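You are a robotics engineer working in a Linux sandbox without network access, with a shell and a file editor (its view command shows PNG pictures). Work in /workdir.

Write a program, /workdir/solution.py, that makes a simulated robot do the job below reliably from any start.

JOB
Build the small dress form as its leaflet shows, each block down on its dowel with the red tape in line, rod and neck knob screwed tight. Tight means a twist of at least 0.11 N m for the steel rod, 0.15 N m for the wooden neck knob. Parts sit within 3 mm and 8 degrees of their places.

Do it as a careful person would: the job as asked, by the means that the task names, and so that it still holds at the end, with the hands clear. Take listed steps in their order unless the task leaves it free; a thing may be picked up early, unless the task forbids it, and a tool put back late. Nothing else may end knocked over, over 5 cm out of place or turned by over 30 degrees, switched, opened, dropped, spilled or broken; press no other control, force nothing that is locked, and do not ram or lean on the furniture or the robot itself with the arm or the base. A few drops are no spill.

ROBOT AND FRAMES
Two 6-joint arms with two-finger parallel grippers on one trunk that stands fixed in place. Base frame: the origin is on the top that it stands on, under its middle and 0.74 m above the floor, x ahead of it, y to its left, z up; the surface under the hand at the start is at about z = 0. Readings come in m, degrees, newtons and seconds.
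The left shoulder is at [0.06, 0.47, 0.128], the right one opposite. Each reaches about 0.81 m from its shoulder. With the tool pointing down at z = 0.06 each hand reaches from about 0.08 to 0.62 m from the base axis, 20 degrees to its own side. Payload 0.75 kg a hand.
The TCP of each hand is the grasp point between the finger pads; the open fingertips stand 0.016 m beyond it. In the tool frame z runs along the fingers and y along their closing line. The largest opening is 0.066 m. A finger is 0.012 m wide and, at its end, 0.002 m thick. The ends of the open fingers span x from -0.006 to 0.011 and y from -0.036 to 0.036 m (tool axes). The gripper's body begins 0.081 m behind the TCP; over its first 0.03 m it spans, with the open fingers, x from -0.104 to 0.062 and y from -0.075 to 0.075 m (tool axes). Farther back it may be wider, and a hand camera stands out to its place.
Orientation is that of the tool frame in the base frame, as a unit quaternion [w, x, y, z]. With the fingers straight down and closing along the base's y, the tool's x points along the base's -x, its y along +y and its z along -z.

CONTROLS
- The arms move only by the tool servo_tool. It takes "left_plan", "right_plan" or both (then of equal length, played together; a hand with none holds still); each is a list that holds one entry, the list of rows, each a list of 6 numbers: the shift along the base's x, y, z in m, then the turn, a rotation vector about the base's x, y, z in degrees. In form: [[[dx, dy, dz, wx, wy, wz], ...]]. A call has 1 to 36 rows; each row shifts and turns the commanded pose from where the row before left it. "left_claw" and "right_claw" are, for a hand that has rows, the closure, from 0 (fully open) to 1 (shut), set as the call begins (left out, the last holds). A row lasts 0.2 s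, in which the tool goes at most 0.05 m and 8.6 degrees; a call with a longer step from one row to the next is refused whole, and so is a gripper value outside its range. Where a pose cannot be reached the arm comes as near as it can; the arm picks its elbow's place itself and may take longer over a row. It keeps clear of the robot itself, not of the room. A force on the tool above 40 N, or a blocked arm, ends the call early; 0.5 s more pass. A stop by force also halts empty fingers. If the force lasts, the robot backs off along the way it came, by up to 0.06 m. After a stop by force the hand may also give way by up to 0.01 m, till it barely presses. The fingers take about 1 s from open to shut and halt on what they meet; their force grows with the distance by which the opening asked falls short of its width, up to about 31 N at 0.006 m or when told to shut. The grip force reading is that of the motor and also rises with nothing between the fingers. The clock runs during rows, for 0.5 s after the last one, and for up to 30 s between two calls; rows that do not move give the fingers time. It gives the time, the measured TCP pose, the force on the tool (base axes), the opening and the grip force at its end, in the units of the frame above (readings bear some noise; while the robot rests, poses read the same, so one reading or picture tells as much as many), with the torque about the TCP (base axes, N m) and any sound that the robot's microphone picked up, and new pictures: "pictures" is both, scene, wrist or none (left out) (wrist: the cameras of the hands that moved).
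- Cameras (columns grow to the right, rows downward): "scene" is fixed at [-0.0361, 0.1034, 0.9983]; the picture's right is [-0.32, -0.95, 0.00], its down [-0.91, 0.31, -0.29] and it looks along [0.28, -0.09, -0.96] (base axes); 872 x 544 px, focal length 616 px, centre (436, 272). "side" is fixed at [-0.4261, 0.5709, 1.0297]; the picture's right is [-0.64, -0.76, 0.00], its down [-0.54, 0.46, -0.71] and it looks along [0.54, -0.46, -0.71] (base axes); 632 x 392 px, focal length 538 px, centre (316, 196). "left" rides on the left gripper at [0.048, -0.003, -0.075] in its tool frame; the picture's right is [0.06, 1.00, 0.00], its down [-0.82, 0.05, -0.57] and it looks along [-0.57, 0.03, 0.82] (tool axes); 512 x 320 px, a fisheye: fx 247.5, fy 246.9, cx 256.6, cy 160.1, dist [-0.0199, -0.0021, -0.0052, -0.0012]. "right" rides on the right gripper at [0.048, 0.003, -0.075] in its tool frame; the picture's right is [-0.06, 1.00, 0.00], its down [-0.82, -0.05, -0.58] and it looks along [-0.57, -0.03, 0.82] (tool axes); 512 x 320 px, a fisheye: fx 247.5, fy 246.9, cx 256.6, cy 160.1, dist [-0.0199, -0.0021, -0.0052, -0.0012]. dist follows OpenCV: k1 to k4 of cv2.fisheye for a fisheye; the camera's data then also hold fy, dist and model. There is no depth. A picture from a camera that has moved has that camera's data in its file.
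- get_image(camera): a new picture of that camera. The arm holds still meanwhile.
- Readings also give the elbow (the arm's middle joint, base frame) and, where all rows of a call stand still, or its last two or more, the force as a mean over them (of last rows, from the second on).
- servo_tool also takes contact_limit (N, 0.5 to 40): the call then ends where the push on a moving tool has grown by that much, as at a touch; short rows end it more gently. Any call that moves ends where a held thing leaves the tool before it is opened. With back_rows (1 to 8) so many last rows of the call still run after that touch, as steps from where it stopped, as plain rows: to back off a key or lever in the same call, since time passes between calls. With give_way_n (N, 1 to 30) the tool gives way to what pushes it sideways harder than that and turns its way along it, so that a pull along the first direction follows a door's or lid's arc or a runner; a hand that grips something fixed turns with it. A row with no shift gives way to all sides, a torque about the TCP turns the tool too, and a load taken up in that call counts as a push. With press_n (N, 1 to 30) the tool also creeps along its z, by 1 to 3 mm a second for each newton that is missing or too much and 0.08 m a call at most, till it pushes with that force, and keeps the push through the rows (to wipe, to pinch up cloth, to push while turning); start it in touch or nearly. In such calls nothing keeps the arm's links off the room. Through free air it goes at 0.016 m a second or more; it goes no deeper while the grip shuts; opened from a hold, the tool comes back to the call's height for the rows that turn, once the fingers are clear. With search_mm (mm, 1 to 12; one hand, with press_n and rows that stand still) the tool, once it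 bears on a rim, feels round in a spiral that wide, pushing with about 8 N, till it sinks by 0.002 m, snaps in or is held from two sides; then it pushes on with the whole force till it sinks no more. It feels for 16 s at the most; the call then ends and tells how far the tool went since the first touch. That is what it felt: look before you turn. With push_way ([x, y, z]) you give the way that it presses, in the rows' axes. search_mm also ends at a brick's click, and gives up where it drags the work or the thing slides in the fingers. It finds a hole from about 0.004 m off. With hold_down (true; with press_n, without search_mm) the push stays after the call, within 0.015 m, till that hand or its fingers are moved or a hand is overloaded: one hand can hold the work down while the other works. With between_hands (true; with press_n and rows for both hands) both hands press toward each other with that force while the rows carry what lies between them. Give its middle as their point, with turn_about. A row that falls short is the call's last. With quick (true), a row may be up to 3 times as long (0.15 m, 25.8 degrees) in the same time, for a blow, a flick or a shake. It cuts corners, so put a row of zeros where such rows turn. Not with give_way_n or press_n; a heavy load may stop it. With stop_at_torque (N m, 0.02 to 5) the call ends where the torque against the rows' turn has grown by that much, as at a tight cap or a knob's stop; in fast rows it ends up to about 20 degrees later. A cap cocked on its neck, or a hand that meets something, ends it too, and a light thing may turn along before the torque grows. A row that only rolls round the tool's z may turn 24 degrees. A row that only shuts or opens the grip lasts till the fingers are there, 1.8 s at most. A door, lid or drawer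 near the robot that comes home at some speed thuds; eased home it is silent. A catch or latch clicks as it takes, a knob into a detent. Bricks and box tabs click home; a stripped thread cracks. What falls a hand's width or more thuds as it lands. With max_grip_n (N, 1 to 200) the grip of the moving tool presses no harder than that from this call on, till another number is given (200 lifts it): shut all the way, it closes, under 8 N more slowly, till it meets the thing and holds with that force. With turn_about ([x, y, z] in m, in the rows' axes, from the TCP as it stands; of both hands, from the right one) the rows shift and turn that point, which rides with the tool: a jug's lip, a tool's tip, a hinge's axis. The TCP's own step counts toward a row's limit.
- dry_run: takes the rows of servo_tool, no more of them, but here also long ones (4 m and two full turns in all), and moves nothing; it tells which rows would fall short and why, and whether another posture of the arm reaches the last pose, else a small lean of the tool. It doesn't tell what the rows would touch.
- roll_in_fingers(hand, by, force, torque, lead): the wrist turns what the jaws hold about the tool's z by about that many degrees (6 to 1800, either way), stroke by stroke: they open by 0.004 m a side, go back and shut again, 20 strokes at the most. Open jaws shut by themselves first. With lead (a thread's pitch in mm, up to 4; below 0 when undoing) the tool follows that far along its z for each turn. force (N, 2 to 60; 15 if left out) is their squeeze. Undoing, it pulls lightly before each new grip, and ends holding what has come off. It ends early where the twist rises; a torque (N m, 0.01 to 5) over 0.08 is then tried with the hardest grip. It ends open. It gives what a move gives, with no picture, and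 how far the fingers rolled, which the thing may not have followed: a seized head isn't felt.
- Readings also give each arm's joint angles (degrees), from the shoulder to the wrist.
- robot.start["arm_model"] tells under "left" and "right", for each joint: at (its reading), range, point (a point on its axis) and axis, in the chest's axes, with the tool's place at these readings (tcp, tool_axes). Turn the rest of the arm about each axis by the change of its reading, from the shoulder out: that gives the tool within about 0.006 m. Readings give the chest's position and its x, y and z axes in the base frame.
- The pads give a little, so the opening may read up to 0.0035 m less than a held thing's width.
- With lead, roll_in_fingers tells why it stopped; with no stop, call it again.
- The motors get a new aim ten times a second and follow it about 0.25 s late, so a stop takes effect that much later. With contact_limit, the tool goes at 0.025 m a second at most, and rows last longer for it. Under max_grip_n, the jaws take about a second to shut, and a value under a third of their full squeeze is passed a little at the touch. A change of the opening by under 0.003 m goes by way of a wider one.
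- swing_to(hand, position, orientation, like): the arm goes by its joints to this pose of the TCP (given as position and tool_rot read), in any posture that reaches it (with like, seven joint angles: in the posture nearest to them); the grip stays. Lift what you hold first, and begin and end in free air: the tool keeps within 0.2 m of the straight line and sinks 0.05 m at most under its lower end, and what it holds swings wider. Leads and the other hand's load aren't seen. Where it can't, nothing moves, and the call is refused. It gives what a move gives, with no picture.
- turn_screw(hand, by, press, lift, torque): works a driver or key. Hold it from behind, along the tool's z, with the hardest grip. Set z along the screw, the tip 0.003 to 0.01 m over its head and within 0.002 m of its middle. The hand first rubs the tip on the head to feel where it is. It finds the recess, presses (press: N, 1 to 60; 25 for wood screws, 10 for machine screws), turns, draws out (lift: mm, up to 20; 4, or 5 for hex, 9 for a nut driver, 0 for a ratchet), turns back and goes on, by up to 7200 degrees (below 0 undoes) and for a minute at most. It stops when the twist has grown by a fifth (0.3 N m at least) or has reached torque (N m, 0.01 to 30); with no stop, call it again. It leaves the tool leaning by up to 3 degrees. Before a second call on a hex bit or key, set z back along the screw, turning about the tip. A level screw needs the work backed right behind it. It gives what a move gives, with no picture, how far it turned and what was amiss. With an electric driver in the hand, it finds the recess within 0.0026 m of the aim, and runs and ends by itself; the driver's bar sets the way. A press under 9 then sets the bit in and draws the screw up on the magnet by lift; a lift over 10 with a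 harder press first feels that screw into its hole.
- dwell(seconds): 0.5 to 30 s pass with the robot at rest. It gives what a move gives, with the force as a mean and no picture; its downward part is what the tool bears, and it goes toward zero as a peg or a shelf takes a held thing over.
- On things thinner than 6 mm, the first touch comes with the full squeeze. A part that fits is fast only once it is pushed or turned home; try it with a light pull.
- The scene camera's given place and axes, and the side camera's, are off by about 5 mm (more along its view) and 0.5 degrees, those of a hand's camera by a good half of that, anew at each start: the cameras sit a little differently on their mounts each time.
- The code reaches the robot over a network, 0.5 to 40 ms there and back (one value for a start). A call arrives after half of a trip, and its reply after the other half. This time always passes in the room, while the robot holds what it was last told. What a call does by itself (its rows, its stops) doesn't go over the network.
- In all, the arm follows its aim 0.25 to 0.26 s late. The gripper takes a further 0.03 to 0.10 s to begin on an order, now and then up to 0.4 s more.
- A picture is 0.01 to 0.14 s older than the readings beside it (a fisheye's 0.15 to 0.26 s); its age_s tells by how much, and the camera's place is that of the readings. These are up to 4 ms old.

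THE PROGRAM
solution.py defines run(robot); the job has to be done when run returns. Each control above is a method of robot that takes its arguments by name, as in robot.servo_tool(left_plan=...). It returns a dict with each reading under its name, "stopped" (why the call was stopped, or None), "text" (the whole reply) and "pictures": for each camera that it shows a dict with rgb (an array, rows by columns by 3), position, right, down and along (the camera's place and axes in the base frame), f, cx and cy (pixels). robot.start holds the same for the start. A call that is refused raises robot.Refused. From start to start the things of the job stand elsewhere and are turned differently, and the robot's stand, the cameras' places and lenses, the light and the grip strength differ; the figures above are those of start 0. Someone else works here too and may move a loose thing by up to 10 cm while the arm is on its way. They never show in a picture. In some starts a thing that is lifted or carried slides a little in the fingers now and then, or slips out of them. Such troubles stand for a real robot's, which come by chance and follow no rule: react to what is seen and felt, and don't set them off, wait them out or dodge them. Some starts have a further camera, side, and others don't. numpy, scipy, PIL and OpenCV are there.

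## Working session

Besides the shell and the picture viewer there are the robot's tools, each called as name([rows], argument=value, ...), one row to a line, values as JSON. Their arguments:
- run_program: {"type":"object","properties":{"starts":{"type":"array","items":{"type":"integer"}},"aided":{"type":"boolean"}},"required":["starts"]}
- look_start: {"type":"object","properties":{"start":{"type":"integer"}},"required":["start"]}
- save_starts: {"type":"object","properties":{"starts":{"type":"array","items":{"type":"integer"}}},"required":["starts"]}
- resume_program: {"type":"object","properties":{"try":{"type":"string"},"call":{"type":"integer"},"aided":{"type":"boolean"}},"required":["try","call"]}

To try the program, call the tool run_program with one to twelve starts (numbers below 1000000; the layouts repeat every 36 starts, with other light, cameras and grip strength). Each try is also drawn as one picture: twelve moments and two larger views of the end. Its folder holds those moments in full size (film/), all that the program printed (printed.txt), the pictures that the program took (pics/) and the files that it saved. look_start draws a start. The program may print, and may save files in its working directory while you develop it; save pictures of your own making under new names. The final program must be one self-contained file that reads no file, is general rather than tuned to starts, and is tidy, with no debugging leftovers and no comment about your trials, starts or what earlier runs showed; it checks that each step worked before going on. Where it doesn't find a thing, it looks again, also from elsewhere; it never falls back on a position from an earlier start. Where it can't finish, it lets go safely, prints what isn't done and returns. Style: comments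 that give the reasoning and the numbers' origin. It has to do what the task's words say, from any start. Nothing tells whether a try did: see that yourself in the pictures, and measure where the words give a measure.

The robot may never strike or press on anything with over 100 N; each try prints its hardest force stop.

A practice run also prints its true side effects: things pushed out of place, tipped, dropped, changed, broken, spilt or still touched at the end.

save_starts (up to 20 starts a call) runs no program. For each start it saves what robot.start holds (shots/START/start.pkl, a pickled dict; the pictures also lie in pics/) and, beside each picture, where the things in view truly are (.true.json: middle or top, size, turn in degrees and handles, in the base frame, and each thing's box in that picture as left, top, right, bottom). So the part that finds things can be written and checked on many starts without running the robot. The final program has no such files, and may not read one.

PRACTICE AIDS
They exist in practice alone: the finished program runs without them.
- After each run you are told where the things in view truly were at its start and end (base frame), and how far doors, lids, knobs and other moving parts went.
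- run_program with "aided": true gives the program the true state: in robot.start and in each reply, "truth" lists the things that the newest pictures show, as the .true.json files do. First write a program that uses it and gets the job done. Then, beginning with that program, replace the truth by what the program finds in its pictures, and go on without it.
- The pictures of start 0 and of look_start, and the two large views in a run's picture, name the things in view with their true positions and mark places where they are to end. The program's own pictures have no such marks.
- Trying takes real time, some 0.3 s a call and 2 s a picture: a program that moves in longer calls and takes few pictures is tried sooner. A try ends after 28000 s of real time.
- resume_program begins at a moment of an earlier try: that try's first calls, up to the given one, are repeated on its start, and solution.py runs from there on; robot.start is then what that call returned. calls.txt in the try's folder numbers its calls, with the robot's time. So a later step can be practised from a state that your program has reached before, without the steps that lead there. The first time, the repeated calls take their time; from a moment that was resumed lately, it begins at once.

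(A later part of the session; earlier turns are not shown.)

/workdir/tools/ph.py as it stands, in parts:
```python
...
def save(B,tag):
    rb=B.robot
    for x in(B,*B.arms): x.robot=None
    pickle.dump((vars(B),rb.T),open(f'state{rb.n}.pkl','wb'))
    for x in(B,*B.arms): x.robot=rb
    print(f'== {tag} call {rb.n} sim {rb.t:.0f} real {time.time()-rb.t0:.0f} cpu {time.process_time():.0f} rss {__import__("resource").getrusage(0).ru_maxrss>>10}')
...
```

```bash
cd /workdir; cat src/e_spot.py src/f_plan.py
```

```text
# ------------------------------------------------------------------- finding the loose parts

CELL = 0.003
TABLE_GRID = np.stack(np.meshgrid(np.arange(-0.06, 0.6, CELL), np.arange(-0.6, 0.6, CELL), 0.0,
                                  indexing='ij'), -1)[:, :, 0]
BOARD_SIZES, BOARD_HEIGHT = ((0.24, 0.24), (0.2, 0.16)), 0.012
SINK = 0.002  # table and boards are modelled this much lower, so that the fingertips may come close
TABLE = Solid(shift(z=-0.5 - SINK), (4, 4, 1))
LEAFLET_LEAN = 30
# The share of edges that match is mostly 0.5 to 0.85 for the right part, under 0.45 for a wrong
# one, and under 0.25 where there is none.
SURE_FIT, FAIR_FIT, POOR_FIT = 0.5, 0.4, 0.33
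UPTURNED = 0.08  # the lead it takes to believe that a part is upside down, which is rare
# Tints (see below) against the table top's, and how far they scatter.
MATERIALS = {'linen': (0.13, -0.21, -0.5), 'walnut': (0.32, -0.25, -1.1),
             'black': (0.04, 0.01, -1.0), 'brass': (0.33, -1.0, -0.9)}
SCATTER = np.array([0.15, 0.25, 0.7])


def tints(rgb):
    """Logarithms of red over green, blue over green and brightness: exposure and cast only add to them."""
    return np.log(rgb + np.float32(8)) @ np.float32([[1, 0, 1 / 3], [-1, -1, 1 / 3], [0, 1, 1 / 3]])


def table_tint(view):
    """The tint of the pale grey table in this view, or None if it shows too little of it."""
    points = TABLE_GRID[40:130:3, 70:330:3].reshape(-1, 3)
    seen = tints(picked(view, view.pixels(points)))[view.shows(points)]
    seen = seen[(length(seen[:, :2]) < 0.25) & (seen[:, 2] > 4.4)]
    return np.median(seen, 0) if len(seen) > 30 else None


def worth(view, points):
    """How well the view shows these points from above, 0 to 1."""
    toward = view.eye - points
    return view.shows(points) * np.clip(view.camera.focal[0] * toward[..., Z] / length(toward) ** 2 / 700, 0, 1)


def top_view(views, z):
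    """The tints in the plane at that height, as the median of the views. What lies in it is sharp."""
    points = TABLE_GRID + (0, 0, z)
    weights, seen = [], []
    for view in views:
        table = table_tint(view)
        if table is not None:
            burnt_out = table[2] > 5.53
            weights.append(np.float32(worth(view, points) * (0.3 if burnt_out else 1)))
            seen.append(tints(picked(view, view.pixels(points))) - table)
    if not seen:
        raise Trouble('no picture shows the table')
    share = weights = np.array(weights)
    seen = np.array(seen)
    for _ in range(4):
        median = np.einsum('vij,vijc->ijc', share, seen) / (share.sum(0)[..., None] + 1e-6)
        share = weights / (0.1 + length(seen - median))
    return median


def blurred(plane, width):
    return cv2.GaussianBlur(np.float32(plane), (0, 0), width / CELL)


def peaks(plane, spacing, count):
    """The cells of the highest peaks."""
    size = 2 * int(spacing / CELL) + 1
    cells = np.argwhere((plane >= cv2.dilate(plane, np.ones((size, size)))) & (plane > 0))
    return [tuple(cell) for cell in sorted(cells, key=lambda cell: -plane[tuple(cell)])[:count]]


def find_boards(plane, area):
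    """The poses at which the boards' rectangles cover the most tan and the least of anything else."""
    tan, boards = np.float32(area * np.clip((plane[..., 0] - plane[..., 1]) / 0.5, 0, 1) - 0.5), []
    reach = np.stack(np.meshgrid(*[np.arange(-55, 56) * CELL] * 2, 0.0, indexing='ij'), -1)[:, :, 0]
    for size in BOARD_SIZES:
        options = []
        for yaw in range(-20, 21, 2):
            cover = cv2.filter2D(tan, -1, np.float32(Solid(turn(Z, yaw), size + (1,)).distance(reach) < 0))
            options.append((cover.max(), yaw, *TABLE_GRID.reshape(-1, 3)[cover.argmax(), :2]))
        _, yaw, x, y = max(options)
        boards.append(Solid(shift(x, y, -SINK) @ turn(Z, yaw), size + (2 * BOARD_HEIGHT,)))
        tan[boards[-1].distance(TABLE_GRID) < 0.05] = -0.5
    return boards


def find_leaflet(features):
    """The x of the leaflet's lower edge: its print gives the most features that share a leaning plane."""
    x, _, z = features[(features[:, X] > 0.25) & (np.abs(features[:, Z] - 0.14) < 0.12)].T
    feet = x - np.tan(np.radians(LEAFLET_LEAN)) * z
    if len(feet) < 20:
        raise Trouble('the leaflet is not in the pictures')
    near = np.abs(feet - feet[:, None]) < 0.01
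    return np.median(feet[near[near.sum(1).argmax()]])


def find_clothes(plane, boards):
    """The heaps of clothes: wide patches of strong colour off the boards."""
    coloured = (length(plane[..., :2]) > 0.45) & (beside(TABLE_GRID, boards) > 0.01)
    return [Solid(shift(*TABLE_GRID[cell]), (0.18, 0.18, 0.12), 0.09)
            for cell in peaks(blurred(coloured, 0.04) - 0.55, 0.08, 4)]


def beside(points, solids):
    return np.min([solid.distance(points) for solid in solids], 0)


def resembles(seen, material):
    return np.exp(-0.5 * length((seen - MATERIALS[material]) / SCATTER) ** 2)


def leads(views, area, boards):
    """Places that may be parts: dark spots of a bore's size and, for each material, blobs of its
    colour that stand out from their ground."""
    levels = np.arange(BOARD_HEIGHT, 0.061, 0.008)
    planes = [top_view(views, z) for z in levels]
    dark = np.array([blurred(plane[..., 2], 0.007) - blurred(plane[..., 2], 0.0025) for plane in planes])
    bores = [TABLE_GRID[cell] + (0, 0, levels[dark[:, cell[0], cell[1]].argmax()])
             for cell in peaks((dark.max(0) - 0.1) * area, 0.02, 12)]
    inside, odd = beside(TABLE_GRID, boards), []
    for ground in (inside < 0, inside > 0):
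        usual = np.median(planes[0][ground & area if (ground & area).any() else area], 0)
        plain = ground & (length(planes[0] - usual) < 0.25)
        usual = ((blurred(planes[0] * plain[..., None], 0.04) + 0.01 * usual)
                 / (blurred(plain, 0.04)[..., None] + 0.01))
        odd.append(length((planes[0] - usual) * (2, 2, 1)))
    odd = np.where(np.abs(inside) < 0.005, np.min(odd, 0), np.where(inside < 0, *odd)).clip(0, 0.6) * area
    blobs = {}
    for material in MATERIALS:
        like = blurred(odd * resembles(planes[0], material), 0.03 if material == 'black' else 0.008)
        blobs[material] = [TABLE_GRID[cell] + (0, 0, BOARD_HEIGHT * (inside[cell] < 0))
                           for cell in peaks(like - 0.05, 0.02, 14)]
    return bores, blobs


def likeness(shape, pose, views, others):
    """How much the part's sides have their material's colour in the pictures, 0 to 1."""
    seen = []
    for view in views:
        spots, table = shape.spots, table_tint(view)
        spots = spots[(unit(carry(inverse(pose), view.eye[None]) - spots[:, 0]) * spots[:, 1]).sum(1) > 0.3, 0]
        spots = spots[in_sight(view, shape, pose, spots, others)]
        if len(spots) and table is not None:
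            seen.append(tints(picked(view, view.pixels(carry(pose, spots)))) - table)
    return resembles(np.median(np.vstack(seen), 0), shape.material) if seen else 0.5


def tape_vote(shape, pose, view, others):
    """Above 0 if the picture shows a red stripe down the block's front, below 0 if it squarely shows
    plain linen, whose redness varies by less than 0.05."""
    lines = np.array([shape.meridian(np.linspace(0, 0.85 * shape.height, 6), x) for x in np.arange(-7, 8) / 1000])
    middles, normals = lines[7, :, 0], lines[7, :, 2]
    facing = (unit(carry(inverse(pose), view.eye[None]) - middles) * normals).sum(1)
    red = tints(picked(view, view.pixels(carry(pose, lines[:, :, 0]))))[..., 0]
    votes = np.clip(red.max(0) - np.median(red, 0) - 0.05, -0.03 * (facing > 0.45), 0.1)
    return votes @ ((facing > 0.15) & in_sight(view, shape, pose, middles, others))


def likeliest(shape, poses, groups, others, lead=0):
    """Of poses that look much alike, the one that best fits the groups of views and shows its tape.
    The first has that lead in each group.

    Returns its number and, as fitted to the last group, the pose and its score."""
    fits = [[fit(shape, pose, views, [0.002] * 3 + [4] * 3, others, 3) for views in groups] for pose in poses]
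    merits = [sum(score - UPTURNED * (lean_of(pose) > 135) + 0.3 * sum(tape_vote(shape, pose, v, others) for v in views)
                  for (pose, score), views in zip(found, groups)) for found in fits]
    merits[0] += lead * len(groups)
    return np.argmax(merits), *fits[np.argmax(merits)][-1]


def best_views(views, point, count):
    around = point + 0.02 * np.r_[np.eye(3), -np.eye(3)]
    ranked = sorted(((worth(view, around).mean(), view) for view in views), key=lambda pair: -pair[0])
    return [view for value, view in ranked[:count] if value > 0]


def contest(guesses, views, others, spread, ground=None):
    """Fits the guessed (part, pose) pairs in rounds, each with fewer of them and more views.

    Returns (score, part, pose) for those that last to the end. The wrong colour costs up to 0.15,
    and so does each 5 mm by which the part would float over the ground or be sunk in it."""
    def judged(part, pose):
        pose, score = fit(part.shape, pose, views[:count], doubt, others, rounds)
        if ground:
            score -= 30 * max(0, abs(beside(carry(pose, part.shape.edges[:, 0]), ground).min()) - 0.005)
        return score - UPTURNED * (lean_of(pose) > 135), part, pose

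    for count, doubt, rounds, kept in ((4, [spread] * 3 + [12, 12, 18], 1, 0.3),
                                       (6, [0.003] * 3 + [10] * 3, 2, 0.4), (9, [0.002] * 3 + [6] * 3, 3, 1)):
        results = sorted((judged(*guess) for guess in guesses), key=lambda result: -result[0])
        guesses = [result[1:] for result in results[:max(3, int(kept * len(results)))]]
    return [(score - 0.15 * (1 - likeness(part.shape, pose, views, others)), part, pose)
            for score, part, pose in results]


def resting_poses(shape, place):
    """The ways in which the part can rest with its wide end at this place: standing, lying, upturned."""
    yaws = turn(Z, np.arange(0, 360, 10 if shape.is_long else 45))
    level = yaws if shape.is_block else yaws[:1]
    lying, tipped = (shift(z=shape.depth) @ yaws @ turn(X, lean) @ shift(z=-min(shape.height / 2, shape.depth))
                     for lean in (90, 120))
    poses = [level] if shape.material == 'black' else [level, lying]
    if shape.rings[-1, 1] > BORE:
        poses.append(shift(z=shape.height) @ level @ turn(X, 180))
    elif shape.material == 'walnut':  # the knob also rests on its rim and its head
        poses.append(shift(z=-0.005) @ tipped)
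    if shape.is_block:
        poses.append(lying @ turn(Z, 180))
    return shift(*place) @ np.concatenate(poses)


def find_parts(parts, views, area, boards):
    """Gives a pose to those of the parts that have none and are in the pictures."""
    def known():
        return [part for part in parts if part.pose is not None]

    def taken(point, margin):
        return any(beside(point, part.solids()) < margin for part in known())

    def accept(least):
        for score, part, pose in sorted(results, key=lambda result: -result[0]):
            middle = (pose @ shift(z=part.shape.height / 2))[:3, 3]
            if score > least and part.pose is None and not taken(middle, 0.004):
                if part.shape.is_block:  # its outline is much the same from the front and the back
                    pose = likeliest(part.shape, pose @ turn(Z, [0, 180]), [best_views(views, middle, 12)], known())[1]
                part.pose = pose

    bores, blobs = leads(views, area, boards)
    results = []
    for bore in bores:
        guesses = [(part, shift(*bore) @ turn(Z, yaw) @ shift(z=-part.shape.height))
                   for part in parts[2:-1] if part.pose is None and -0.012 < bore[Z] - part.shape.height < 0.024
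                   for yaw in range(0, 360, 60 if part.shape.is_block else 360)]
        if not taken(bore, 0.004):
            results += contest(guesses, best_views(views, bore, 9), known(), 0.003, boards + [TABLE])
    accept(SURE_FIT)
    for material, places in blobs.items():
        for place in places:
            guesses = [(part, pose) for part in parts if part.pose is None and part.shape.material == material
                       for pose in resting_poses(part.shape, place)]
            if not taken(place + (0, 0, 0.01), 0.004):
                results += contest(guesses, best_views(views, place, 9), known(), 0.005, boards + [TABLE])
                accept(SURE_FIT)
    accept(POOR_FIT)


# --------------------------------------------------------------------------- planning grasps

FINGERTIP = 0.016  # beyond the TCP
BACK_OFF, LIFT = 0.06, 0.025
# With less tilt than this the rod, rising through a held part, would meet the hand's bracket.
THREADING_TILT = 55
ROD_BALANCE = 0.092  # the height of its centre of mass, the only place to hold it by when it is not upright


def grasps(part):
    """Tool poses in the part's axes. The fingers close across the bore (on a block, across its depth,
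    as it is too long for them), and the hand comes from above or from any tilt down to below."""
    tilts = np.array([0, 20, 38, THREADING_TILT, 70, 90, 110, 135, 158])
    tilts = np.r_[tilts, -tilts[1:], 180]
    sides = (0, 180) if part.shape.is_block else (0,)
    heights = np.where(part.shape.is_long & (np.abs(tilts) > 45), ROD_BALANCE, part.grip)
    # The fingertips go past the gripped spot, but stay off the table whether the part stands or lies.
    beyond = np.minimum(min(0.009, 0.6 * part.grip), part.width * np.where(tilts == 0, 1, 0.55))
    # The pads' middle is beside the tool's axis, but what is to be screwed has to be on it.
    aside = np.where(tilts == 0, 0, -0.002)
    return np.concatenate([shift(z=heights) @ pointing(side, tilts) @ shift(aside, 0, beyond - FINGERTIP)
                           for side in sides])


def makeshift_grasps(part, dice, count=4000):
    """Random grasps, also askew and shallow ones, and if the part lies, from end to end as well.

    Returns them and the width of the part in each."""
    shape = part.shape
    endwise = dice.random(count) < 0.5 * (abs(lean_of(part.pose) - 90) < 30 and shape.material == 'linen')
    height = ROD_BALANCE if shape.is_long else part.grip
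    spins = 180 * dice.integers(2, size=count) + dice.uniform(-1, 1, count) * (10 if shape.is_block else 90)
    tools = (shift(z=np.where(endwise, shape.height / 2, height)) @ turn(Z, spins) @ turn(X, 90 * endwise)
             @ turn(Y, dice.uniform(0, 360, count)) @ turn(X, dice.uniform(-12, 12, count)))
    beyond = dice.uniform(0.002, 0.008, count) - endwise * (BORE + 0.008)  # short of the bore
    return tools @ shift(-0.002, 0, beyond - FINGERTIP), np.where(endwise, shape.height, part.width)


def tilt_of(tool):
    return np.degrees(np.arctan2(tool[..., Z, X], tool[..., Z, Z])) % 360 - 180


def opening_for(part):
    return min(FULL_OPENING, max(part.width + 0.02, 0.044))


def back_off_for(tool):
    """The open fingers pass the rod with room to spare, and the arm has no height to spare over it."""
    return np.where((tool[..., Z, 3] > 0.2) & (lean_of(tool) > 135), 0, BACK_OFF)


def guises(shape, pose):
    """The poses that look the same as this one (or as each of these), as far as they can be gripped."""
    if shape.is_block:
        spins = [0]
    elif np.all(np.abs(lean_of(pose) - 90) < 45):
        spins = np.degrees(np.arctan2(pose[..., Z, Y], pose[..., Z, X]))[..., None] + [0, 180]
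    else:
        spins = np.arange(0, 360, 15)
    return pose[..., None, :, :] @ turn(Z, spins)


def strain(arm, tools, opening, solids):
    """For each short path of tool poses: 0 with 12 degrees and 14 mm to spare, up to 2 with none."""
    angles = arm.angles_for(tools)
    ease = joint_room(angles).min(-1) / 12
    ease[~(np.abs(np.diff(angles, axis=-2)).max((-1, -2), initial=0) < 60)] = -1
    able = ease > 0
    spare = gap(arm.balls(angles[able], opening, laden=False), solids).min(-1)
    ease[able] = np.minimum(ease[able], (spare - 0.002) / 0.012)
    return np.where(ease > 0, 2 * (1 - ease.clip(0, 1)) ** 2 + 0.05 / (1 + ease.clip(0)), np.inf)


def in_and_up(tools):
    back = back_off_for(tools)
    return np.stack([tools @ shift(z=-back), tools @ shift(z=-back / 3), tools, shift(z=LIFT) @ tools], -3)


def handling_strain(arms, part, poses, solids, holds=None):
    """The strain of picking the part up or putting it down, by place, arm, grasp and guise."""
    paths = in_and_up(guises(part.shape, poses)[:, None] @ (grasps(part) if holds is None else holds)[:, None])
    return np.stack([strain(arm, paths, opening_for(part), solids) for arm in arms], 1)


def fitting_strain(arms, part, path, solids, screwed):
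    """The strain of taking the part along its last path and leaving it, by arm, grasp and guise."""
    tilt = tilt_of(grasps(part))
    suited = np.abs(tilt) < 1 if screwed else np.abs(tilt - 75) < 75 - THREADING_TILT + 1
    tools = np.swapaxes(guises(part.shape, path), 0, 1) @ grasps(part)[suited, None, None]
    away = tools[:, :, -1:] @ shift(z=-back_off_for(tools[:, :, -1:]))
    result = np.full((len(arms), len(tilt), tools.shape[1]), np.inf)
    for k, arm in enumerate(arms):
        result[k, suited] = (strain(arm, tools, part.width + 0.012, solids)
                             + strain(arm, away, opening_for(part), solids).clip(None, 3) / 2)
        if screwed:  # the wrist should have most of its turn before it
            result[k, suited] += np.nan_to_num(arm.angles_for(tools)[..., 0, 5] + 140).clip(0) / 60
    return result


def plan_transfer(arms, part, here, last, places, solids):
    """The first of the easiest chain of carries from the strains `here` to the strains `last`.

    Returns the arm, the grasp, the part's pose to apply it to, and either the pose in which to put
    the part down for another grasp or else None and the guise for the last path. With no chain, None."""
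    onward, stops = last.min(-1), []
    if (here.min(-1) + onward).min() > 1.2:
        yaws = turn(Z, np.arange(0, 360, 30 if part.shape.is_block else 360))
        batches = [(places[:, None] @ yaws).reshape(-1, 4, 4)]
        if lean_of(part.pose) > 45 and not part.shape.is_block:
            lying = shift(z=part.shape.depth) @ turn(Z, np.arange(0, 360, 30)) @ turn(X, 90) @ shift(z=-part.grip)
            batches.append((places[:, None] @ lying).reshape(-1, 4, 4))
        stops = [stop for poses in batches for stop in zip(poses, handling_strain(arms, part, poses, solids))]
    by_stop = np.array([strains.min(-1) for _, strains in stops]).reshape((-1,) + onward.shape)
    via = by_stop + np.inf
    for _ in range(3):
        rest = np.minimum(onward, via.min(0, initial=np.inf))
        via = by_stop + 1 + (by_stop + rest).min((1, 2), keepdims=True)
    total = here.min(-1) + np.concatenate([via, [onward]])
    stop, arm, grasp = np.unravel_index(total.argmin(), total.shape)
    if np.isinf(total.min()):
        return None
    take = arms[arm], grasps(part)[grasp], guises(part.shape, part.pose)[here[arm, grasp].argmin()]
    if stop == len(stops):
        return *take, None, last[arm, grasp].argmin()
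    pose, strains = stops[stop]
    return *take, guises(part.shape, pose)[strains[arm, grasp].argmin()], None
```

```bash
cd /workdir; python3 -c "
from PIL import Image, ImageDraw
names=['129_right','133_right','143_right','151_right']
o=Image.new('RGB',(1744,544+640))
for i,n in enumerate(['134_scene','152_scene']):
    im=Image.open('runs/024_start84/pics/'+n+'.png'); ImageDraw.Draw(im).text((4,4),n,fill='yellow'); o.paste(im,(i*872,0))
for i,n in enumerate(names):
    im=Image.open('runs/024_start84/pics/'+n+'.png'); ImageDraw.Draw(im).text((4,4),n,fill='yellow'); o.paste(im,((i%3)*512,544+(i//3)*320))
o.save('/tmp/m84.png')
"
```

```text
(no output)
```

View /tmp/m84.png

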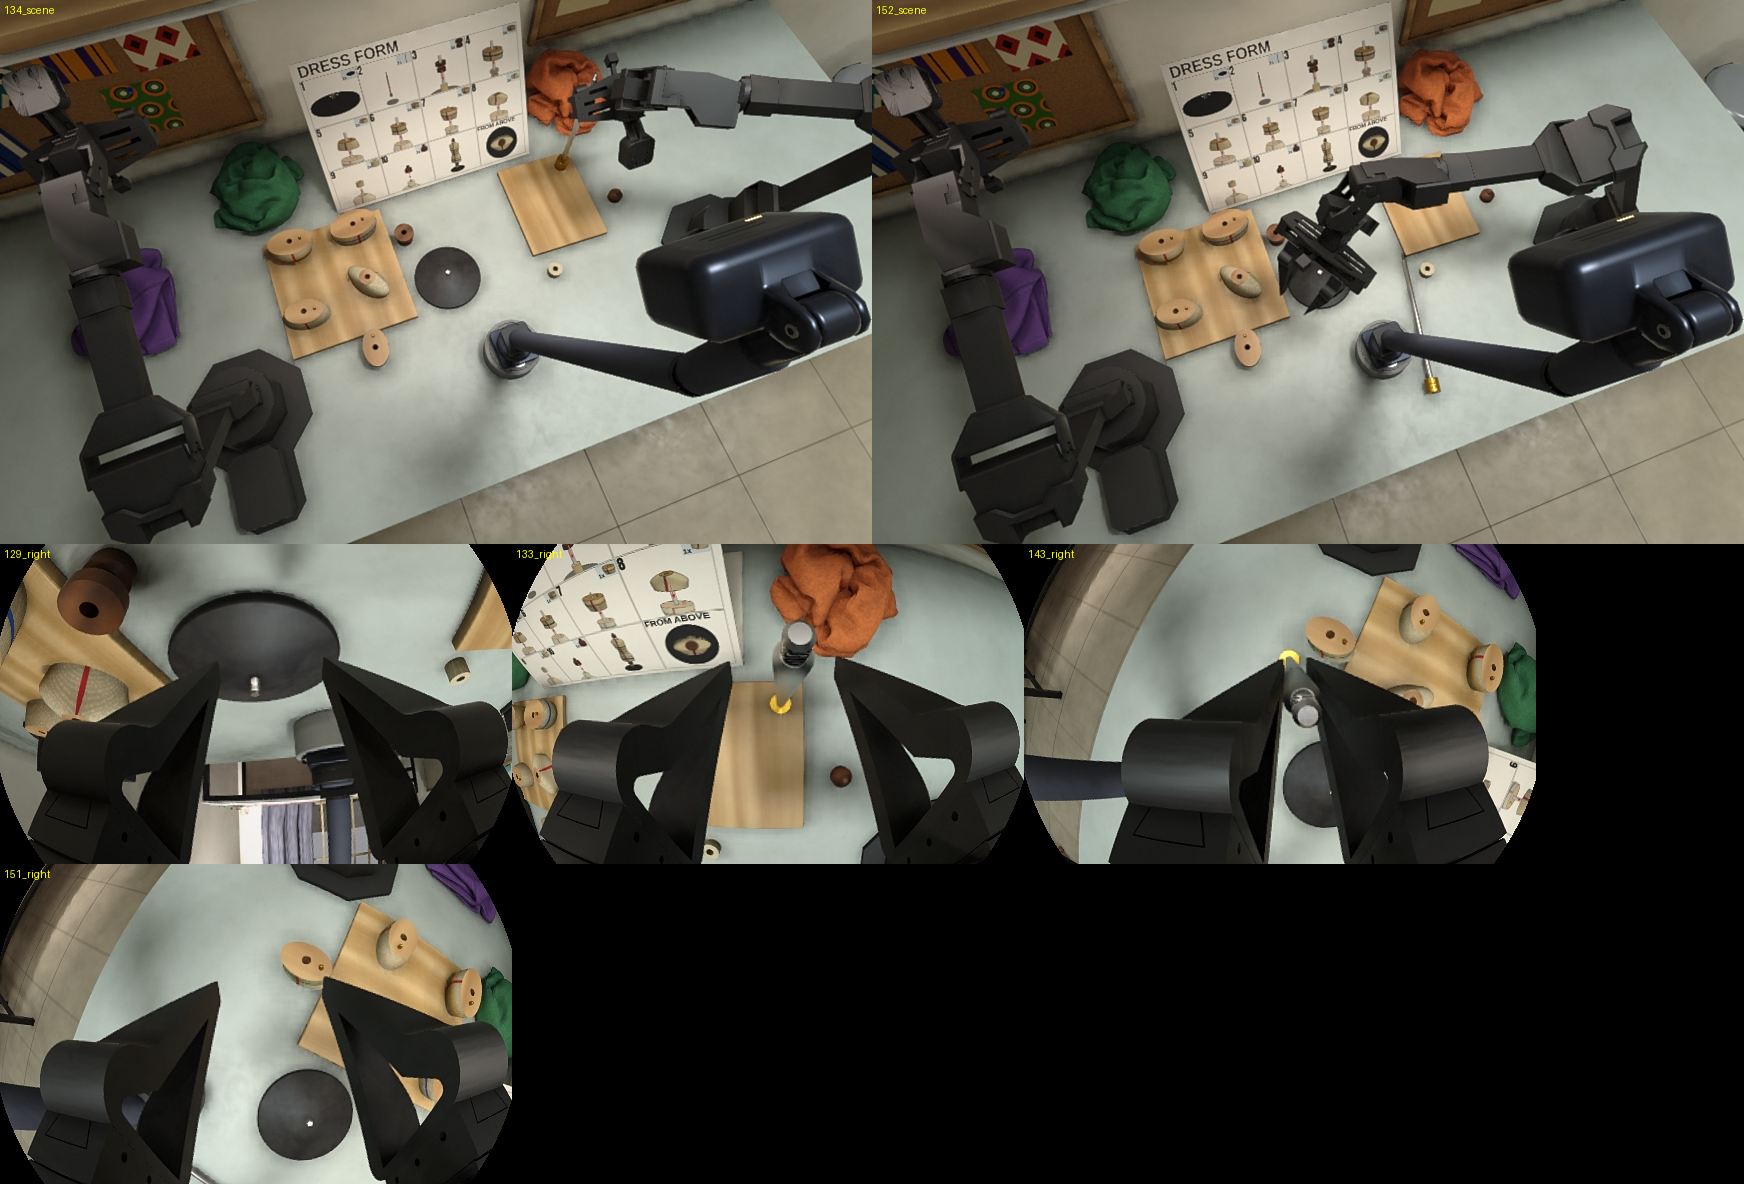

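```bash
cd /workdir; cat src/d_parts.py src/e_sight.py src/c_arm.py
```

```text
# --------------------------------------------------------------------------------- the parts

BORE = 0.0053  # radius
DOWEL = np.array([(0, 2.5), (3, 2.5), (5.5, 2.5), (8, 1.2)]) / 1000  # height and radius
DOWEL_X, TAPE_HALF, BAND_HALF = 0.02, 0.0022, 0.0018


class Shape:
    """A part's form, with z along its bore from its underside and, for a block, x toward its dowel.

    The profile lists rings (mm): height and radius, or height, half length, half depth and the y of
    the middle. From it come short edges that may show in a picture, spots on its sides and
    balls for the clearance checks."""

    def __init__(self, profile, material, band=None, dowel=False):
        rings = np.array(profile) / 1000
        self.is_block = rings.shape[1] == 4
        self.rings = rings if self.is_block else np.c_[rings, rings[:, 1], 0 * rings[:, 1]]
        self.height, self.radius, self.depth = self.rings[:, :3].max(0)
        self.is_long = self.height > 0.1
        self.material, self.top = material, self.height + dowel * DOWEL[-1, 0]
        self.edges = []
        stripes = [band / 1000 + side * BAND_HALF for side in (-1, 1)] if band else []
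        levels = np.unique(np.r_[rings[:, 0], stripes])
        levels = np.unique(np.concatenate([np.linspace(a, b, int((b - a) / 0.006) + 2)
                                           for a, b in zip(levels, levels[1:])]))
        skin = self.ring(levels)
        if skin[-1, 1] > 2 * BORE:
            skin = np.vstack([(0, BORE, BORE, 0), skin, (self.height, BORE, BORE, 0)])
            stripes += [0, self.height]
        faces = self.add_skin(skin, stripes)
        if self.is_block:
            faces = faces[1:-1]  # the flat ends are bare wood
            self.edges += [(self.meridian(levels, side * TAPE_HALF), True) for side in (-1, 1)]
        if dowel:
            self.add_skin(np.c_[DOWEL, DOWEL[:, 1], 0 * DOWEL[:, 1]], [], (DOWEL_X, 0, self.height))
        # What is thinner than the bore is bare steel, which mirrors whatever is around it.
        self.spots = faces[length(faces[..., 0, :2]) > 1.5 * BORE]
        self.drawn = np.concatenate([np.broadcast_to(drawn, e.shape[:-2]).ravel() for e, drawn in self.edges])
        self.edges = np.concatenate([e.reshape(-1, 4, 3) for e, _ in self.edges])
        self.balls = self.cover()

    def ring(self, z):
        return np.stack([np.interp(z, self.rings[:, 0], column) for column in self.rings.T], -1)

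    def add_skin(self, rings, stripes, origin=(0, 0, 0)):
        """Adds a mesh's edges as middle, span and the normals on both sides; returns its faces."""
        around = np.linspace(0, 2 * np.pi, 4 * int(3 + 200 * rings[:, 1].max()) + 1)
        z, a, b, y = rings.T[..., None]
        mesh = np.stack([a * np.cos(around), y + b * np.sin(around), z + 0 * around], -1) + origin
        hoop, rib = np.diff(mesh, axis=1), np.diff(mesh, axis=0)
        normal = unit(np.cross(hoop[1:] + hoop[:-1], rib[:, 1:] + rib[:, :-1]))
        cap = np.broadcast_to((0.0, 0.0, 1.0), normal[:1].shape)
        below, above = np.vstack([-cap, normal]), np.vstack([normal, cap])
        middle = mesh[:, :-1] + hoop / 2
        drawn = ((below * above).sum(-1) < 0.55) | np.isin(z, stripes)
        self.edges.append((np.stack([middle, hoop, below, above], 2), drawn))
        self.edges.append((np.stack([(mesh[:-1] + rib / 2)[:, 1:], rib[:, 1:], normal,
                                     np.roll(normal, -1, 1)], 2), False))
        return np.stack([(middle[1:] + middle[:-1]) / 2, normal], 2)

    def meridian(self, levels, x):
        """Edges down the front, where the tape runs."""
        z, _, b, y = self.ring(levels).T
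        line = np.c_[x + 0 * z, y - b, z]
        span = np.diff(line, axis=0)
        normal = unit(np.cross((1, 0, 0), span))
        return np.stack([line[:-1] + span / 2, span, normal, normal], 1)

    def cover(self):
        """Balls just inside the skin."""
        size, balls = min(0.007, 0.4 * self.depth), []
        for z, a, b, y in self.ring(np.linspace(size, self.height - size, int(self.height / 0.014) + 1)):
            around = np.linspace(0, 2 * np.pi, 4 * int(a / 0.012) or 1, endpoint=False)
            a, b = max(a - size, 0), max(b - size, 0)
            balls += [(a * np.cos(k), y + b * np.sin(k), z, size) for k in around]
        return np.array(balls)

    def contains(self, points):
        """Whether the points lie more than a hair inside."""
        _, a, b, y = np.moveaxis(self.ring(points[..., Z]), -1, 0)
        return ((np.hypot(points[..., X] / a, (points[..., Y] - y) / b) < 0.96)
                & (np.abs(2 * points[..., Z] - self.height) < self.height - 0.001))


class Part:
    """A part, where it is, and the height (mm) at which the pads take it."""

    def __init__(self, name, grip, *form, **marks):
        self.name, self.grip, self.shape = name, grip / 1000, Shape(*form, **marks)
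        self.width = 2 * self.shape.ring(self.grip)[2]
        self.pose = self.last_place = None

    @property
    def middle(self):
        return (self.pose @ shift(z=self.shape.height / 2))[:3, 3]

    def lose(self):
        self.last_place, self.pose = self.middle, None

    def at(self, pose):
        twin = copy.copy(self)
        twin.pose = pose
        return twin

    def solids(self):
        """The body, and the slim thing that stands up from it: stud, rod, knob's head or dowel."""
        shape = self.shape
        slim = shape.rings[np.flatnonzero(shape.rings[:, 2] > shape.depth / 2)[-1] + 1:]
        if shape.top > shape.height:
            slim = np.array([(shape.height, DOWEL_X + DOWEL[0, 1], DOWEL[0, 1])])
        sizes = [(shape.radius, shape.depth, slim[0, 0] if len(slim) else shape.height)]
        if len(slim):
            sizes.append((*slim[:, 1:3].max(0), shape.top))
        return [Solid(self.pose @ shift(z=top / 2), (2 * a, 2 * b, top), b) for a, b, top in sizes]


def leaflet_parts():
    """The parts in the leaflet's order, with their profiles as measured in calibrated pictures."""
    return [
        Part('foot', 32, [(0, 62.8), (7.6, 63.8), (9.8, 62.8), (15, 38), (22, 12), (22.1, 3.8), (34, 3.8)], 'black'),
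        Part('rod', 212, [(0, 12.8), (24, 12.8), (24.1, 5), (254, 5), (258, 3), (274, 3)], 'brass'),
        Part('riser', 27, [(0, 16), (9.4, 16), (11.5, 9.7), (20, 9.7), (22.6, 19), (32, 19)], 'walnut'),
        Part('hip block', 23, [(0, 44.2, 26.3, 0.5), (10, 45.2, 27.8, 1.2), (20, 46.5, 28.2, 1.3),
                               (30, 45.3, 27.6, 1), (38, 44.2, 27.1, 1)], 'linen', band=22, dowel=True),
        Part('high hip block', 23, [(0, 44.2, 27.1, 1), (11, 42.3, 25.8, 0.6), (22, 38.6, 24.2, 0.5),
                                    (32, 34.3, 22.5, 0.2)], 'linen', dowel=True),
        Part('waist block', 23, [(0, 34.3, 22.5, 0.2), (9, 31.8, 21.1, 0), (17, 30.9, 21, 0),
                                 (26, 31.8, 21.4, -0.2), (35, 33.5, 22.2, -0.2)], 'linen', band=15, dowel=True),
        Part('bust block', 26, [(0, 33.5, 22.2, -0.2), (11, 35.5, 24.8, -1), (22, 39.4, 27.5, -2.9),
                                (34, 40.7, 27.9, -2.8), (45, 41.5, 25.4, -0.9)], 'linen', band=27, dowel=True),
        Part('shoulder block', 23, [(0, 41.5, 25.4, -0.9), (8, 43.9, 23.3, 0), (16, 46.1, 20.7, 0.6),
                                    (24, 42.2, 18.6, 0.6), (32, 30.7, 16.4, 0.5), (38, 15.2, 14.7, 0)], 'linen'),
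        Part('neck piece', 12, [(0, 13.5), (18, 13.5)], 'linen'),
        Part('neck knob', 10.5, [(0, 14), (12.5, 14), (15.5, 12), (19.3, 4.3), (20.8, 4.6), (25, 6.6),
                                 (29, 3.3)], 'walnut')]
# ---------------------------------------------------------------- fitting a part to pictures

FINEST = 1600  # pixels a metre; closer pictures are read in strides, as the shapes are no truer than that


def sharpness(view, point):
    return view.camera.focal[0] / length(view.eye - point)


def in_sight(view, shape, pose, points, others):
    """Which of a part's points are in the picture and not behind itself, the others or an arm."""
    places = carry(pose, points)
    toward, seen = unit(view.eye - places), view.shows(places)
    steps = np.array([0.002, 0.005, 0.009, 0.014, 0.02, 0.028, 0.04])[:, None]
    seen &= ~shape.contains(points[:, None] + steps * (toward @ pose[:3, :3])[:, None]).any(1)
    for other in others:
        nearest = ((other.middle - places) * toward).sum(1)
        if length(places + nearest.clip(0)[:, None] * toward - other.middle).min(initial=1) < 0.07:
            along = np.maximum(nearest[:, None] + np.linspace(-0.045, 0.045, 10), 0.003)
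            probes = carry(inverse(other.pose), places[:, None] + along[..., None] * toward[:, None])
            seen &= ~other.shape.contains(probes).any(1)
    return seen


def picked(view, pixels):
    flat = pixels.reshape(len(pixels), -1, 2).astype(np.float32)
    colours = cv2.remap(view.rgb, flat, None, cv2.INTER_LINEAR, borderMode=cv2.BORDER_REPLICATE)
    return colours.reshape(pixels.shape[:-1] + (3,)).astype(np.float32)


def edge_evidence(view, shape, pose, others, reach):
    """Looks across each edge that should show, `reach` pixels to either side.

    Gives for each edge: its weight, its shift (pixels) per shift and turn of the part about its
    middle and, step by step, the strength (0 to 1) and exact offset of a colour change there."""
    toward = carry(inverse(pose), view.eye[None]) - shape.edges[:, 0]
    facing = (shape.edges[:, 2:] @ toward[..., None])[..., 0] > 0
    edges = shape.edges[np.where(shape.drawn, facing.any(1), facing[:, 0] != facing[:, 1])]
    edges = edges[in_sight(view, shape, pose, edges[:, 0], others)]
    if not len(edges):
        return None
    places, span = carry(pose, edges[:, 0]), edges[:, 1] @ pose[:3, :3].T
    pixels = view.pixels(places + 1e-4 * np.eye(4, 3)[:, None])
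    stride = max(1, sharpness(view, places.mean(0)) / FINEST)
    pixels, slopes = pixels[3], (pixels[:3] - pixels[3]) / 1e-4 / stride
    along = np.einsum('ink,ni->nk', slopes, span)
    size = length(along)
    across = unit(along)[:, ::-1] * [1, -1]
    push = np.einsum('ink,nk->ni', slopes, across)
    lever = np.c_[push, np.radians(np.cross(places - (pose @ shift(z=shape.height / 2))[:3, 3], push))]
    offsets = np.arange(-reach - 2, reach + 3)
    lanes = unit(along)[:, None] * (np.clip(size, 2, 8)[:, None] * np.linspace(-0.4, 0.4, 4))[..., None]
    colours = picked(view, pixels[:, None, None] + stride * ((offsets[:, None] * across[:, None])[:, :, None] + lanes[:, None]))
    # Hue counts more than brightness, which shadows and the weave change as well.
    colours = colours @ np.float32([[0.33, 1.6, 0.8], [0.33, -1.6, 0.8], [0.33, 0, -1.6]])
    mean = colours.mean(2)
    change = length(mean[:, 2:] - mean[:, :-2])
    before, here, after = change[:, :-2], change[:, 1:-1], change[:, 2:]
    askew = length(colours[:, 2:-2, 3] - colours[:, 2:-2, 0]) * 2.5 / np.clip(size, 2, 8)[:, None]
    strength = here ** 2 / (here ** 2 + 4 * askew ** 2 + (5 + 0.06 * mean[:, 2:-2, 0]) ** 2)
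    strength *= (here > before) & (here >= after)
    exact = offsets[2:-2] + np.clip(0.5 * (after - before) / (2 * here - before - after + 1e-6), -1, 1)
    return np.minimum(size, 6) / 6, lever, strength, exact


def searched(weight, lever, strength, doubt):
    """The step that lays the most edges on colour changes. The best of many random steps are varied
    again and again, by ever less, while the changes are blurred ever less."""
    dice, reach, steps = np.random.default_rng(0), strength.shape[1] // 2, np.zeros((20, 6))
    for blur in np.geomspace(max(1, reach / 8), 1, 5):
        pull = np.pad(cv2.GaussianBlur(strength, (0, 1), blur) * 2.5 * blur, ((0, 0), (1, 1))).clip(0, 1)
        stiffness = np.diag(doubt ** -2) + steps.any() * (lever.T * weight) @ lever / blur ** 2
        scatter = np.linalg.inv(np.linalg.cholesky(stiffness))
        steps = (steps + dice.normal(size=(12, 20, 6)) @ scatter * np.linspace(0, 1.2, 12)[:, None, None]).reshape(-1, 6)
        columns = np.clip(steps @ lever.T + reach + 1.5, 0, 2 * reach + 2).astype(int)
        merit = pull[np.arange(len(weight)), columns] @ weight - 0.002 * length(steps / doubt) ** 2
        steps = steps[np.argsort(-merit)[:20]]
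    return steps[0]


def fit(shape, pose, views, doubt, others=(), rounds=4):
    """Lays the part's edges over those in the pictures. Returns the pose and the share that match.

    doubt is how far off the given pose may be: shifts and turns about the part's middle, in the
    base's axes. The first round searches that range at random; the later ones only refine."""
    lift = shift(z=shape.height / 2)
    given = middle = pose @ lift
    doubt = np.maximum(doubt, 1e-6)
    for k in range(rounds):
        sharpest = min(FINEST, max((sharpness(view, middle[:3, 3]) for view in views), default=0))
        reach = 5 if k else int(np.clip(4 + 2.5 * doubt[:3].max() * sharpest, 6, 40))
        found = [edge_evidence(view, shape, middle @ inverse(lift), others, reach) for view in views]
        if not any(found):
            return pose, 0.0
        weight, lever, strength, exact = (np.concatenate(c) for c in zip(*filter(None, found)))
        rows = np.arange(len(weight))
        step = np.zeros(6) if k else searched(weight / weight.sum(), lever, strength, doubt)
        for blur in (1.5, 1.2, 1.0, 1.0):
            match = strength * np.exp(-0.5 * ((exact - (lever @ step)[:, None]) / blur) ** 2)
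            best = match.argmax(1)
            trusted = lever.T * weight * match[rows, best] / 0.5 ** 2
            step = np.linalg.solve(trusted @ lever + np.diag(doubt ** -2),
                                   trusted @ exact[rows, best] - between(given, middle) / doubt ** 2)
        middle = nudge(middle, step)
    if not shape.is_block:  # a turn about its own axis does not show, so none is reported
        middle = middle @ turn(Z, -between(given, middle)[3:] @ middle[:3, Z])
    return middle @ inverse(lift), match[rows, best] @ weight / (weight.sum() + 2)


def agreed_pose(shape, pose, views, exact, others):
    """Fits the part to each picture by itself and weighs the results. A picture tells the turn about
    its line of sight well and, if it is among the `exact` ones, the shift across it; the rest poorly.

    Returns the pose and the number of exact pictures that show the part."""
    spot = shift(z=min(0.015, shape.height / 2))  # the lower end is what has to meet the form
    for doubt in ([0.003] * 3 + [4] * 3, [0.002] * 3 + [2] * 3):
        place = pose @ spot
        weights, steps, count = [np.diag([0.004 ** -2] * 3 + [4 ** -2] * 3)], [np.zeros(6)], 0
        for view in views:
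            found, score = fit(shape, pose, [view], doubt, others)
            if score > POOR_FIT:
                sight, pixel = unit(place[:3, 3] - view.eye), 1 / sharpness(view, place[:3, 3])
                along, across = np.outer(sight, sight), np.eye(3) - np.outer(sight, sight)
                aside = np.hypot(pixel / 2, 0.0004) if view in exact else 0.003
                weights.append(score * block_diag(across / aside ** 2 + along / 0.005 ** 2,
                                                  (along + across / 9) / (1 + (pixel / 0.001) ** 2)))
                steps.append(between(place, found @ spot))
                count += view in exact
        weights, steps, belief = np.array(weights), np.array(steps), np.ones(len(steps))
        for _ in range(5):
            step = np.linalg.solve(np.einsum('n,nij->ij', belief, weights),
                                   np.einsum('n,nij,nj->i', belief, weights, steps))
            belief = 1 / (1 + np.einsum('ni,nij,nj->n', steps - step, weights, steps - step) / 9)
        pose = nudge(place, step) @ inverse(spot)
    return pose, count
# ---------------------------------------------------------------------------------- the arms

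FULL_OPENING = 0.066
# The arm's weight as masses at the elbow, wrist and fingers, the degrees by which each joint gives
# per metre of their leverage, and those by which friction makes it trail its aim (plus 0.3 of its
# sag). They are fitted to aims and readings at rest, which they match to 0.2 degrees.
MASSES, SOFTNESS = np.array([2.3, 1.1, 1.0]), np.array([0, 0.8, 0.8, 2.5, 2.0, 0])
FRICTION_LAG = np.array([0.2, 0.25, 0.25, 0.06, 0.06, 0.2])

# The hand as balls (x, y, z, radius) in the tool's axes, after the task's spans: the slide bar,
# the hand camera, the bracket on the side opposite to it, and the motors up to the wrist.
PALM_BALLS = np.array(
    [(x, y, -0.097, 0.019) for x in (-0.014, 0.018) for y in np.linspace(-0.06, 0.06, 5)]
    + [(0.052, 0, -0.083, 0.012)]
    + [(x, y, z, 0.016) for x, z in ((-0.094, -0.109), (-0.075, -0.12)) for y in (-0.011, 0.011)]
    + [(-0.085, 0, -0.137, 0.028), (-0.045, 0, -0.14, 0.026),
       (0, 0, -0.135, 0.033), (0, 0, -0.168, 0.04), (0, 0, -0.2, 0.04)])


def hand_balls(opening):
    """The fingers are wedges, 10 mm wide at the tip, that widen and thicken toward the palm."""
    back = np.array([0.002, 0.008, 0.016, 0.026, 0.039, 0.055, 0.073])
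    radius = 0.0022 + 0.135 * back
    edges = (-0.002 - 0.19 * back + radius, 0.008 + 0.28 * back - radius)
    finger = np.vstack([np.c_[x, radius, 0.016 - back, radius] for x in edges]
                       + [(0.013, 0.016, -0.045, 0.009), (0.022, 0.018, -0.059, 0.011)])
    finger[:, Y] += opening / 2
    return np.vstack([finger, finger * (1, -1, 1, 1), PALM_BALLS])


class Solid:
    """An obstacle: a box whose upright edges may be rounded, up to a full cylinder."""

    def __init__(self, pose, size, rounding=0.0):
        self.into, self.half, self.rounding = inverse(pose), np.array(size) / 2, rounding

    def distance(self, points):
        out = np.abs(points @ self.into[:3, :3].T + self.into[:3, 3]) - self.half
        x, y, z = out[..., X] + self.rounding, out[..., Y] + self.rounding, out[..., Z]
        flat = np.hypot(x.clip(0), y.clip(0)) + np.maximum(x, y).clip(None, 0) - self.rounding
        return np.hypot(flat.clip(0), z.clip(0)) + np.maximum(flat, z).clip(None, 0)


class Ball:
    def __init__(self, middle, radius):
        self.middle, self.radius = middle, radius

    def distance(self, points):
        return length(points - self.middle) - self.radius


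def gap(balls, solids):
    """The least distance between a set of balls (or each of a stack of sets) and the solids."""
    return np.min([(s.distance(balls[..., :3]) - balls[..., 3]).min(-1) for s in solids], 0)


def gap_between(balls, others):
    square = ((balls[..., :3] ** 2).sum(-1)[..., None] + (others[:, :3] ** 2).sum(-1)
              - 2 * balls[..., :3] @ others[:, :3].T)
    return (np.sqrt(square.clip(0)) - balls[..., 3:] - others[:, 3]).min((-1, -2))


def carry_balls(pose, balls):
    middles = carry(pose, balls[:, :3])
    return np.concatenate([middles, np.broadcast_to(balls[:, 3:], middles.shape[:-1] + (1,))], -1)


class Arm:
    """One arm. Its poses and angles are the true ones, the motors' plus the calibrated offsets."""

    def __init__(self, robot, hand):
        self.robot, self.hand = robot, hand
        self.shoulder = np.round(np.add(robot.start['arm_model'][hand]['point'][1],
                                        robot.start['chest position']), 3)
        self.offsets = np.zeros(6)
        self.other = None
        self.held = self.hold = self.width = None  # the part in the fingers, its pose in the tool's axes, its width
        self.read(robot.start)
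        # The robot never tells its commanded pose, so that is estimated and then followed row by row.
        self.aim, self.bias = self.tool_at(self.motors - self.sag(self.motors)), np.zeros(6)
        self.camera = Camera(hand, robot.start['pictures'][hand], self)

    def read(self, reply):
        angles = np.delete(reply[self.hand + '_joint angles'], 2) * JOINT_SIGNS[self.hand]
        # The angles come rounded to 0.1 degrees; the position, given to 0.1 mm, refines them.
        places = self.tool_at(angles + np.r_[np.zeros((1, 6)), 0.01 * np.eye(6)])[:, :3, 3]
        lever = (places[1:] - places[0]) / 0.01
        miss = reply[self.hand + '_position'] - places[0]
        self.motors = angles + lever @ np.linalg.solve(lever.T @ lever + 1e-5 * np.eye(3), miss)
        self.opening = reply[self.hand + '_grip_width']
        self.force, self.moment = reply[self.hand + '_contact_force'], reply[self.hand + '_moment']

    def twist(self, point):
        """The torque on the hand about the upright line through the point."""
        return self.moment[Z] + np.cross(self.tool[:3, 3] - point, self.force)[Z]

    def sag(self, angles):
        links = link_poses(self.shoulder, angles[..., None, :] + 0.01 * np.eye(7, 6))
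        energy = np.stack([pose[..., Z, 3] for pose in (links[2], links[3], links[6])], -1) @ MASSES
        return SOFTNESS * (energy[..., 6:] - energy[..., :6]) / np.radians(0.01)

    def tool_at(self, angles):
        return link_poses(self.shoulder, angles)[-1]

    def angles_for(self, tool):
        return joint_angles(self.shoulder, tool)

    @property
    def angles(self):
        return self.motors + self.offsets

    @property
    def tool(self):
        return self.tool_at(self.angles)

    def balls(self, angles=None, opening=None, laden=True):
        links = link_poses(self.shoulder, self.angles if angles is None else angles)
        hand = hand_balls(self.opening if opening is None else opening)
        if laden and self.held:
            hand = np.vstack([hand, carry_balls(self.hold, self.held.shape.balls)])
        forearm = np.array([(0, 0, z, 0.04) for z in np.linspace(0, 0.27, 8)])
        upper_arm = np.array([(0, 0, z, 0.045) for z in np.linspace(0.15, 0.29, 4)])
        return np.concatenate([carry_balls(links[-1], hand), carry_balls(links[2], forearm),
                               carry_balls(links[1], upper_arm)], -2)

    def call(self, control, **arguments):
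        reply = getattr(self.robot, control)(**arguments)
        self.read(reply)
        self.other.read(reply)
        return reply

    def send(self, aims, **options):
        """Plays the aims as rows, split where they would be too long.

        Returns whether a stop on torque ended it; any other early end raises Trouble."""
        starts = np.concatenate([[self.aim], aims[:-1]])
        steps = between(starts, aims)
        rolls = np.abs((steps[:, 3:] * starts[:, :3, Z]).sum(1)) > length(steps[:, 3:]) - 1e-6
        counts = np.maximum(length(steps[:, :3]) / 0.048, length(steps[:, 3:]) / np.where(rolls, 23, 8.4))
        aims = np.concatenate([nudge(start, np.linspace(0, 1, int(count) + 2)[1:, None] * step)
                               for start, step, count in zip(starts, steps, counts)])
        for k in range(0, len(aims), 36):
            poses = np.concatenate([[self.aim], aims[k:k + 36]])
            rows = between(poses[:-1], poses[1:]).tolist()
            reply = self.call('servo_tool', **{self.hand + '_plan': [rows]}, **options)
            self.aim = poses[-1]
            if reply['stopped'] or 'out of reach' in reply['text']:
                # The aim is now the pose at the stop, from which the arm has sunk a little.
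                self.aim = self.tool_at(self.motors - 0.2 * self.sag(self.motors))
                if 'stop_at_torque' in options and 'left the tool' not in str(reply['stopped']):
                    return True
                raise Trouble(f"the {self.hand} arm stopped: {reply['stopped'] or 'out of reach'}")
        return False

    def follow(self, path, learn=True):
        """Goes through the angles, one row each, aiming ahead of each joint by its sag and friction lag.

        In free air, what is left of the error is learnt: as a bias of the joints, which holds only
        nearby, and after long moves as an error in the estimate of the aim."""
        far = learn and np.abs(path[-1] - self.angles).max() > 30
        if far:
            self.bias = np.zeros(6)
        steps, sag = np.diff(np.vstack([self.angles, path]), axis=0), self.sag(path)
        ahead = (FRICTION_LAG + 0.3 * np.abs(sag)) * np.clip(steps / 0.08, -1, 1)
        self.send(self.tool_at(path - self.offsets - sag + self.bias + ahead))
        if far:
            self.aim = nudge(self.aim, 0.2 * between(self.tool_at(path[-1]), self.tool))
        if learn:
            self.bias = np.clip(self.bias + (0.4 if far else 0.6) * np.clip(path[-1] - self.angles, -1, 1), -3, 3)

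    def travel(self, corners, pace=0.028, learn=True):
        """Along straight lines of joint angles, at most `pace` a row, easing in and out."""
        corners = np.vstack([self.angles, corners])
        path = np.vstack([corners[:1]] + [np.linspace(a, b, 9)[1:] for a, b in zip(corners, corners[1:])])
        tools = self.tool_at(path)
        steps = between(tools[:-1], tools[1:])
        effort = np.max([length(steps[:, :3]) / pace, length(steps[:, 3:]) / 6.5,
                         np.abs(np.diff(path, axis=0)).max(1) / 9], 0)
        effort = np.r_[0, np.cumsum(effort + 1e-9)]
        rows = int(effort[-1]) + (2 if effort[-1] > 0.5 else 1)
        share = np.ones(rows)
        share[[0, -1]] = 0.5
        at = np.cumsum(share) / share.sum() * effort[-1]
        self.follow(np.stack([np.interp(at, effort, joint) for joint in path.T], -1), learn)

    def line(self, tool, pace=0.012, learn=True, start=None):
        """Moves the tool straight to the pose, along the line from `start` if that is given."""
        start = self.tool if start is None else start
        step = between(start, tool)
        count = int(length(step[:3]) / 0.008 + length(step[3:]) / 4) + 1
        path = self.angles_for(nudge(start, np.linspace(0, 1, count + 1)[1:, None] * step))
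        if joint_room(path).min() < -3:
            raise Trouble(f'the {self.hand} arm cannot reach along that line')
        self.travel(path, pace, learn)

    def settle(self, tool, within=0.0006):
        """Closes in on a pose in free air; what counts is the underside of a held part."""
        spot = self.hold if self.held else np.eye(4)
        for attempt in range(10):
            miss = between(self.tool @ spot, tool @ spot)
            print('        settle', miss * MM) if attempt > 3 else None  #DEV
            if length(miss[:3] * (1, 1, 0.5)) < within * (1 + attempt / 6) and length(miss[3:]) < 0.7:
                return
            self.line(tool)

    def relax(self):
        """Stops pushing on whatever holds the hand back."""
        self.follow(self.angles[None], learn=False)

    def roll(self, to, pace=22, **options):
        """Turns the last joint alone, to that angle; clockwise, seen from the wrist, if it grows."""
        by = to - self.angles[5]
        return self.send(self.aim @ turn(Z, np.linspace(0, by, int(abs(by) / pace) + 2)[1:]), **options)

    def grip(self, opening):
        closure = float(np.clip(1 - opening / FULL_OPENING, 0, 1))
        self.send(np.array([self.aim] * 5), **{self.hand + '_claw': closure})


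def find_route(start, goal, detours, room, dice):
    """Corners of a path of joint angles that keeps 20 mm clear, or at a pinch 10 mm: straight, or by
    the first free one of the detours, or else as RRT-Connect finds it.

    room(angles) gives the clearance. Near its ends the path may be as tight as they are."""
    tight, clearance = room(np.array([start, goal])) - 0.002, 0.02

    def free_stretch(a, b):
        path = np.linspace(a, b, int(np.abs(b - a).max() / 1.5) + 2)[1:]
        away = np.abs(path[:, None] - [start, goal]).max(-1)
        clear = room(path) >= np.minimum(clearance, (tight + 0.02 * clearance * away).min(-1))
        return path[np.logical_and.accumulate(clear)], clear.all()

    def grow(tree, target, share=1):
        """Extends the branch nearest to the target toward it; returns that branch and if it got there."""
        branch = tree[np.argmin(length((np.array([b[-1] for b in tree]) - target) * [3, 3, 2, 1, 1, 0.5]))]
        stretch, arrived = free_stretch(branch[-1], branch[-1] + share * (target - branch[-1]))
        if len(stretch):
            branch = branch + [stretch[-1 if arrived else len(stretch) // 2]]
            tree.append(branch)
        return branch, arrived

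    for detour in [[]] + detours:
        corners = [start, *detour, goal]
        if all(free_stretch(a, b)[1] for a, b in zip(corners, corners[1:])):
            return corners[1:]
    low = np.maximum(JOINT_LOW, np.minimum(start, goal) - 45)
    high = np.minimum(JOINT_HIGH, np.maximum(start, goal) + 45)
    trees = [[[start]], [[goal]]]  # each node is the whole branch that leads to it
    for k, clearance in enumerate(np.linspace(clearance, 0.01, 2000)):
        # Steps in which only some of the joints move find the way out of a narrow place sooner.
        branch, _ = grow(trees[k % 2], dice.uniform(low, high), 0.6 * dice.random(6) ** 3)
        facing, arrived = grow(trees[1 - k % 2], branch[-1])
        if arrived:
            path = (branch + facing[::-1])[::-1 if k % 2 else 1]
            for _ in range(40):
                i, j = np.sort(dice.choice(len(path) - 1, 2, replace=False))
                a, b = (path[c] + dice.random() * (path[c + 1] - path[c]) for c in (i, j))
                if free_stretch(a, b)[1]:
                    path[i + 1:j + 1] = [a, b]
            return path[1:]
    raise Trouble('there is no free path for the arm')
```

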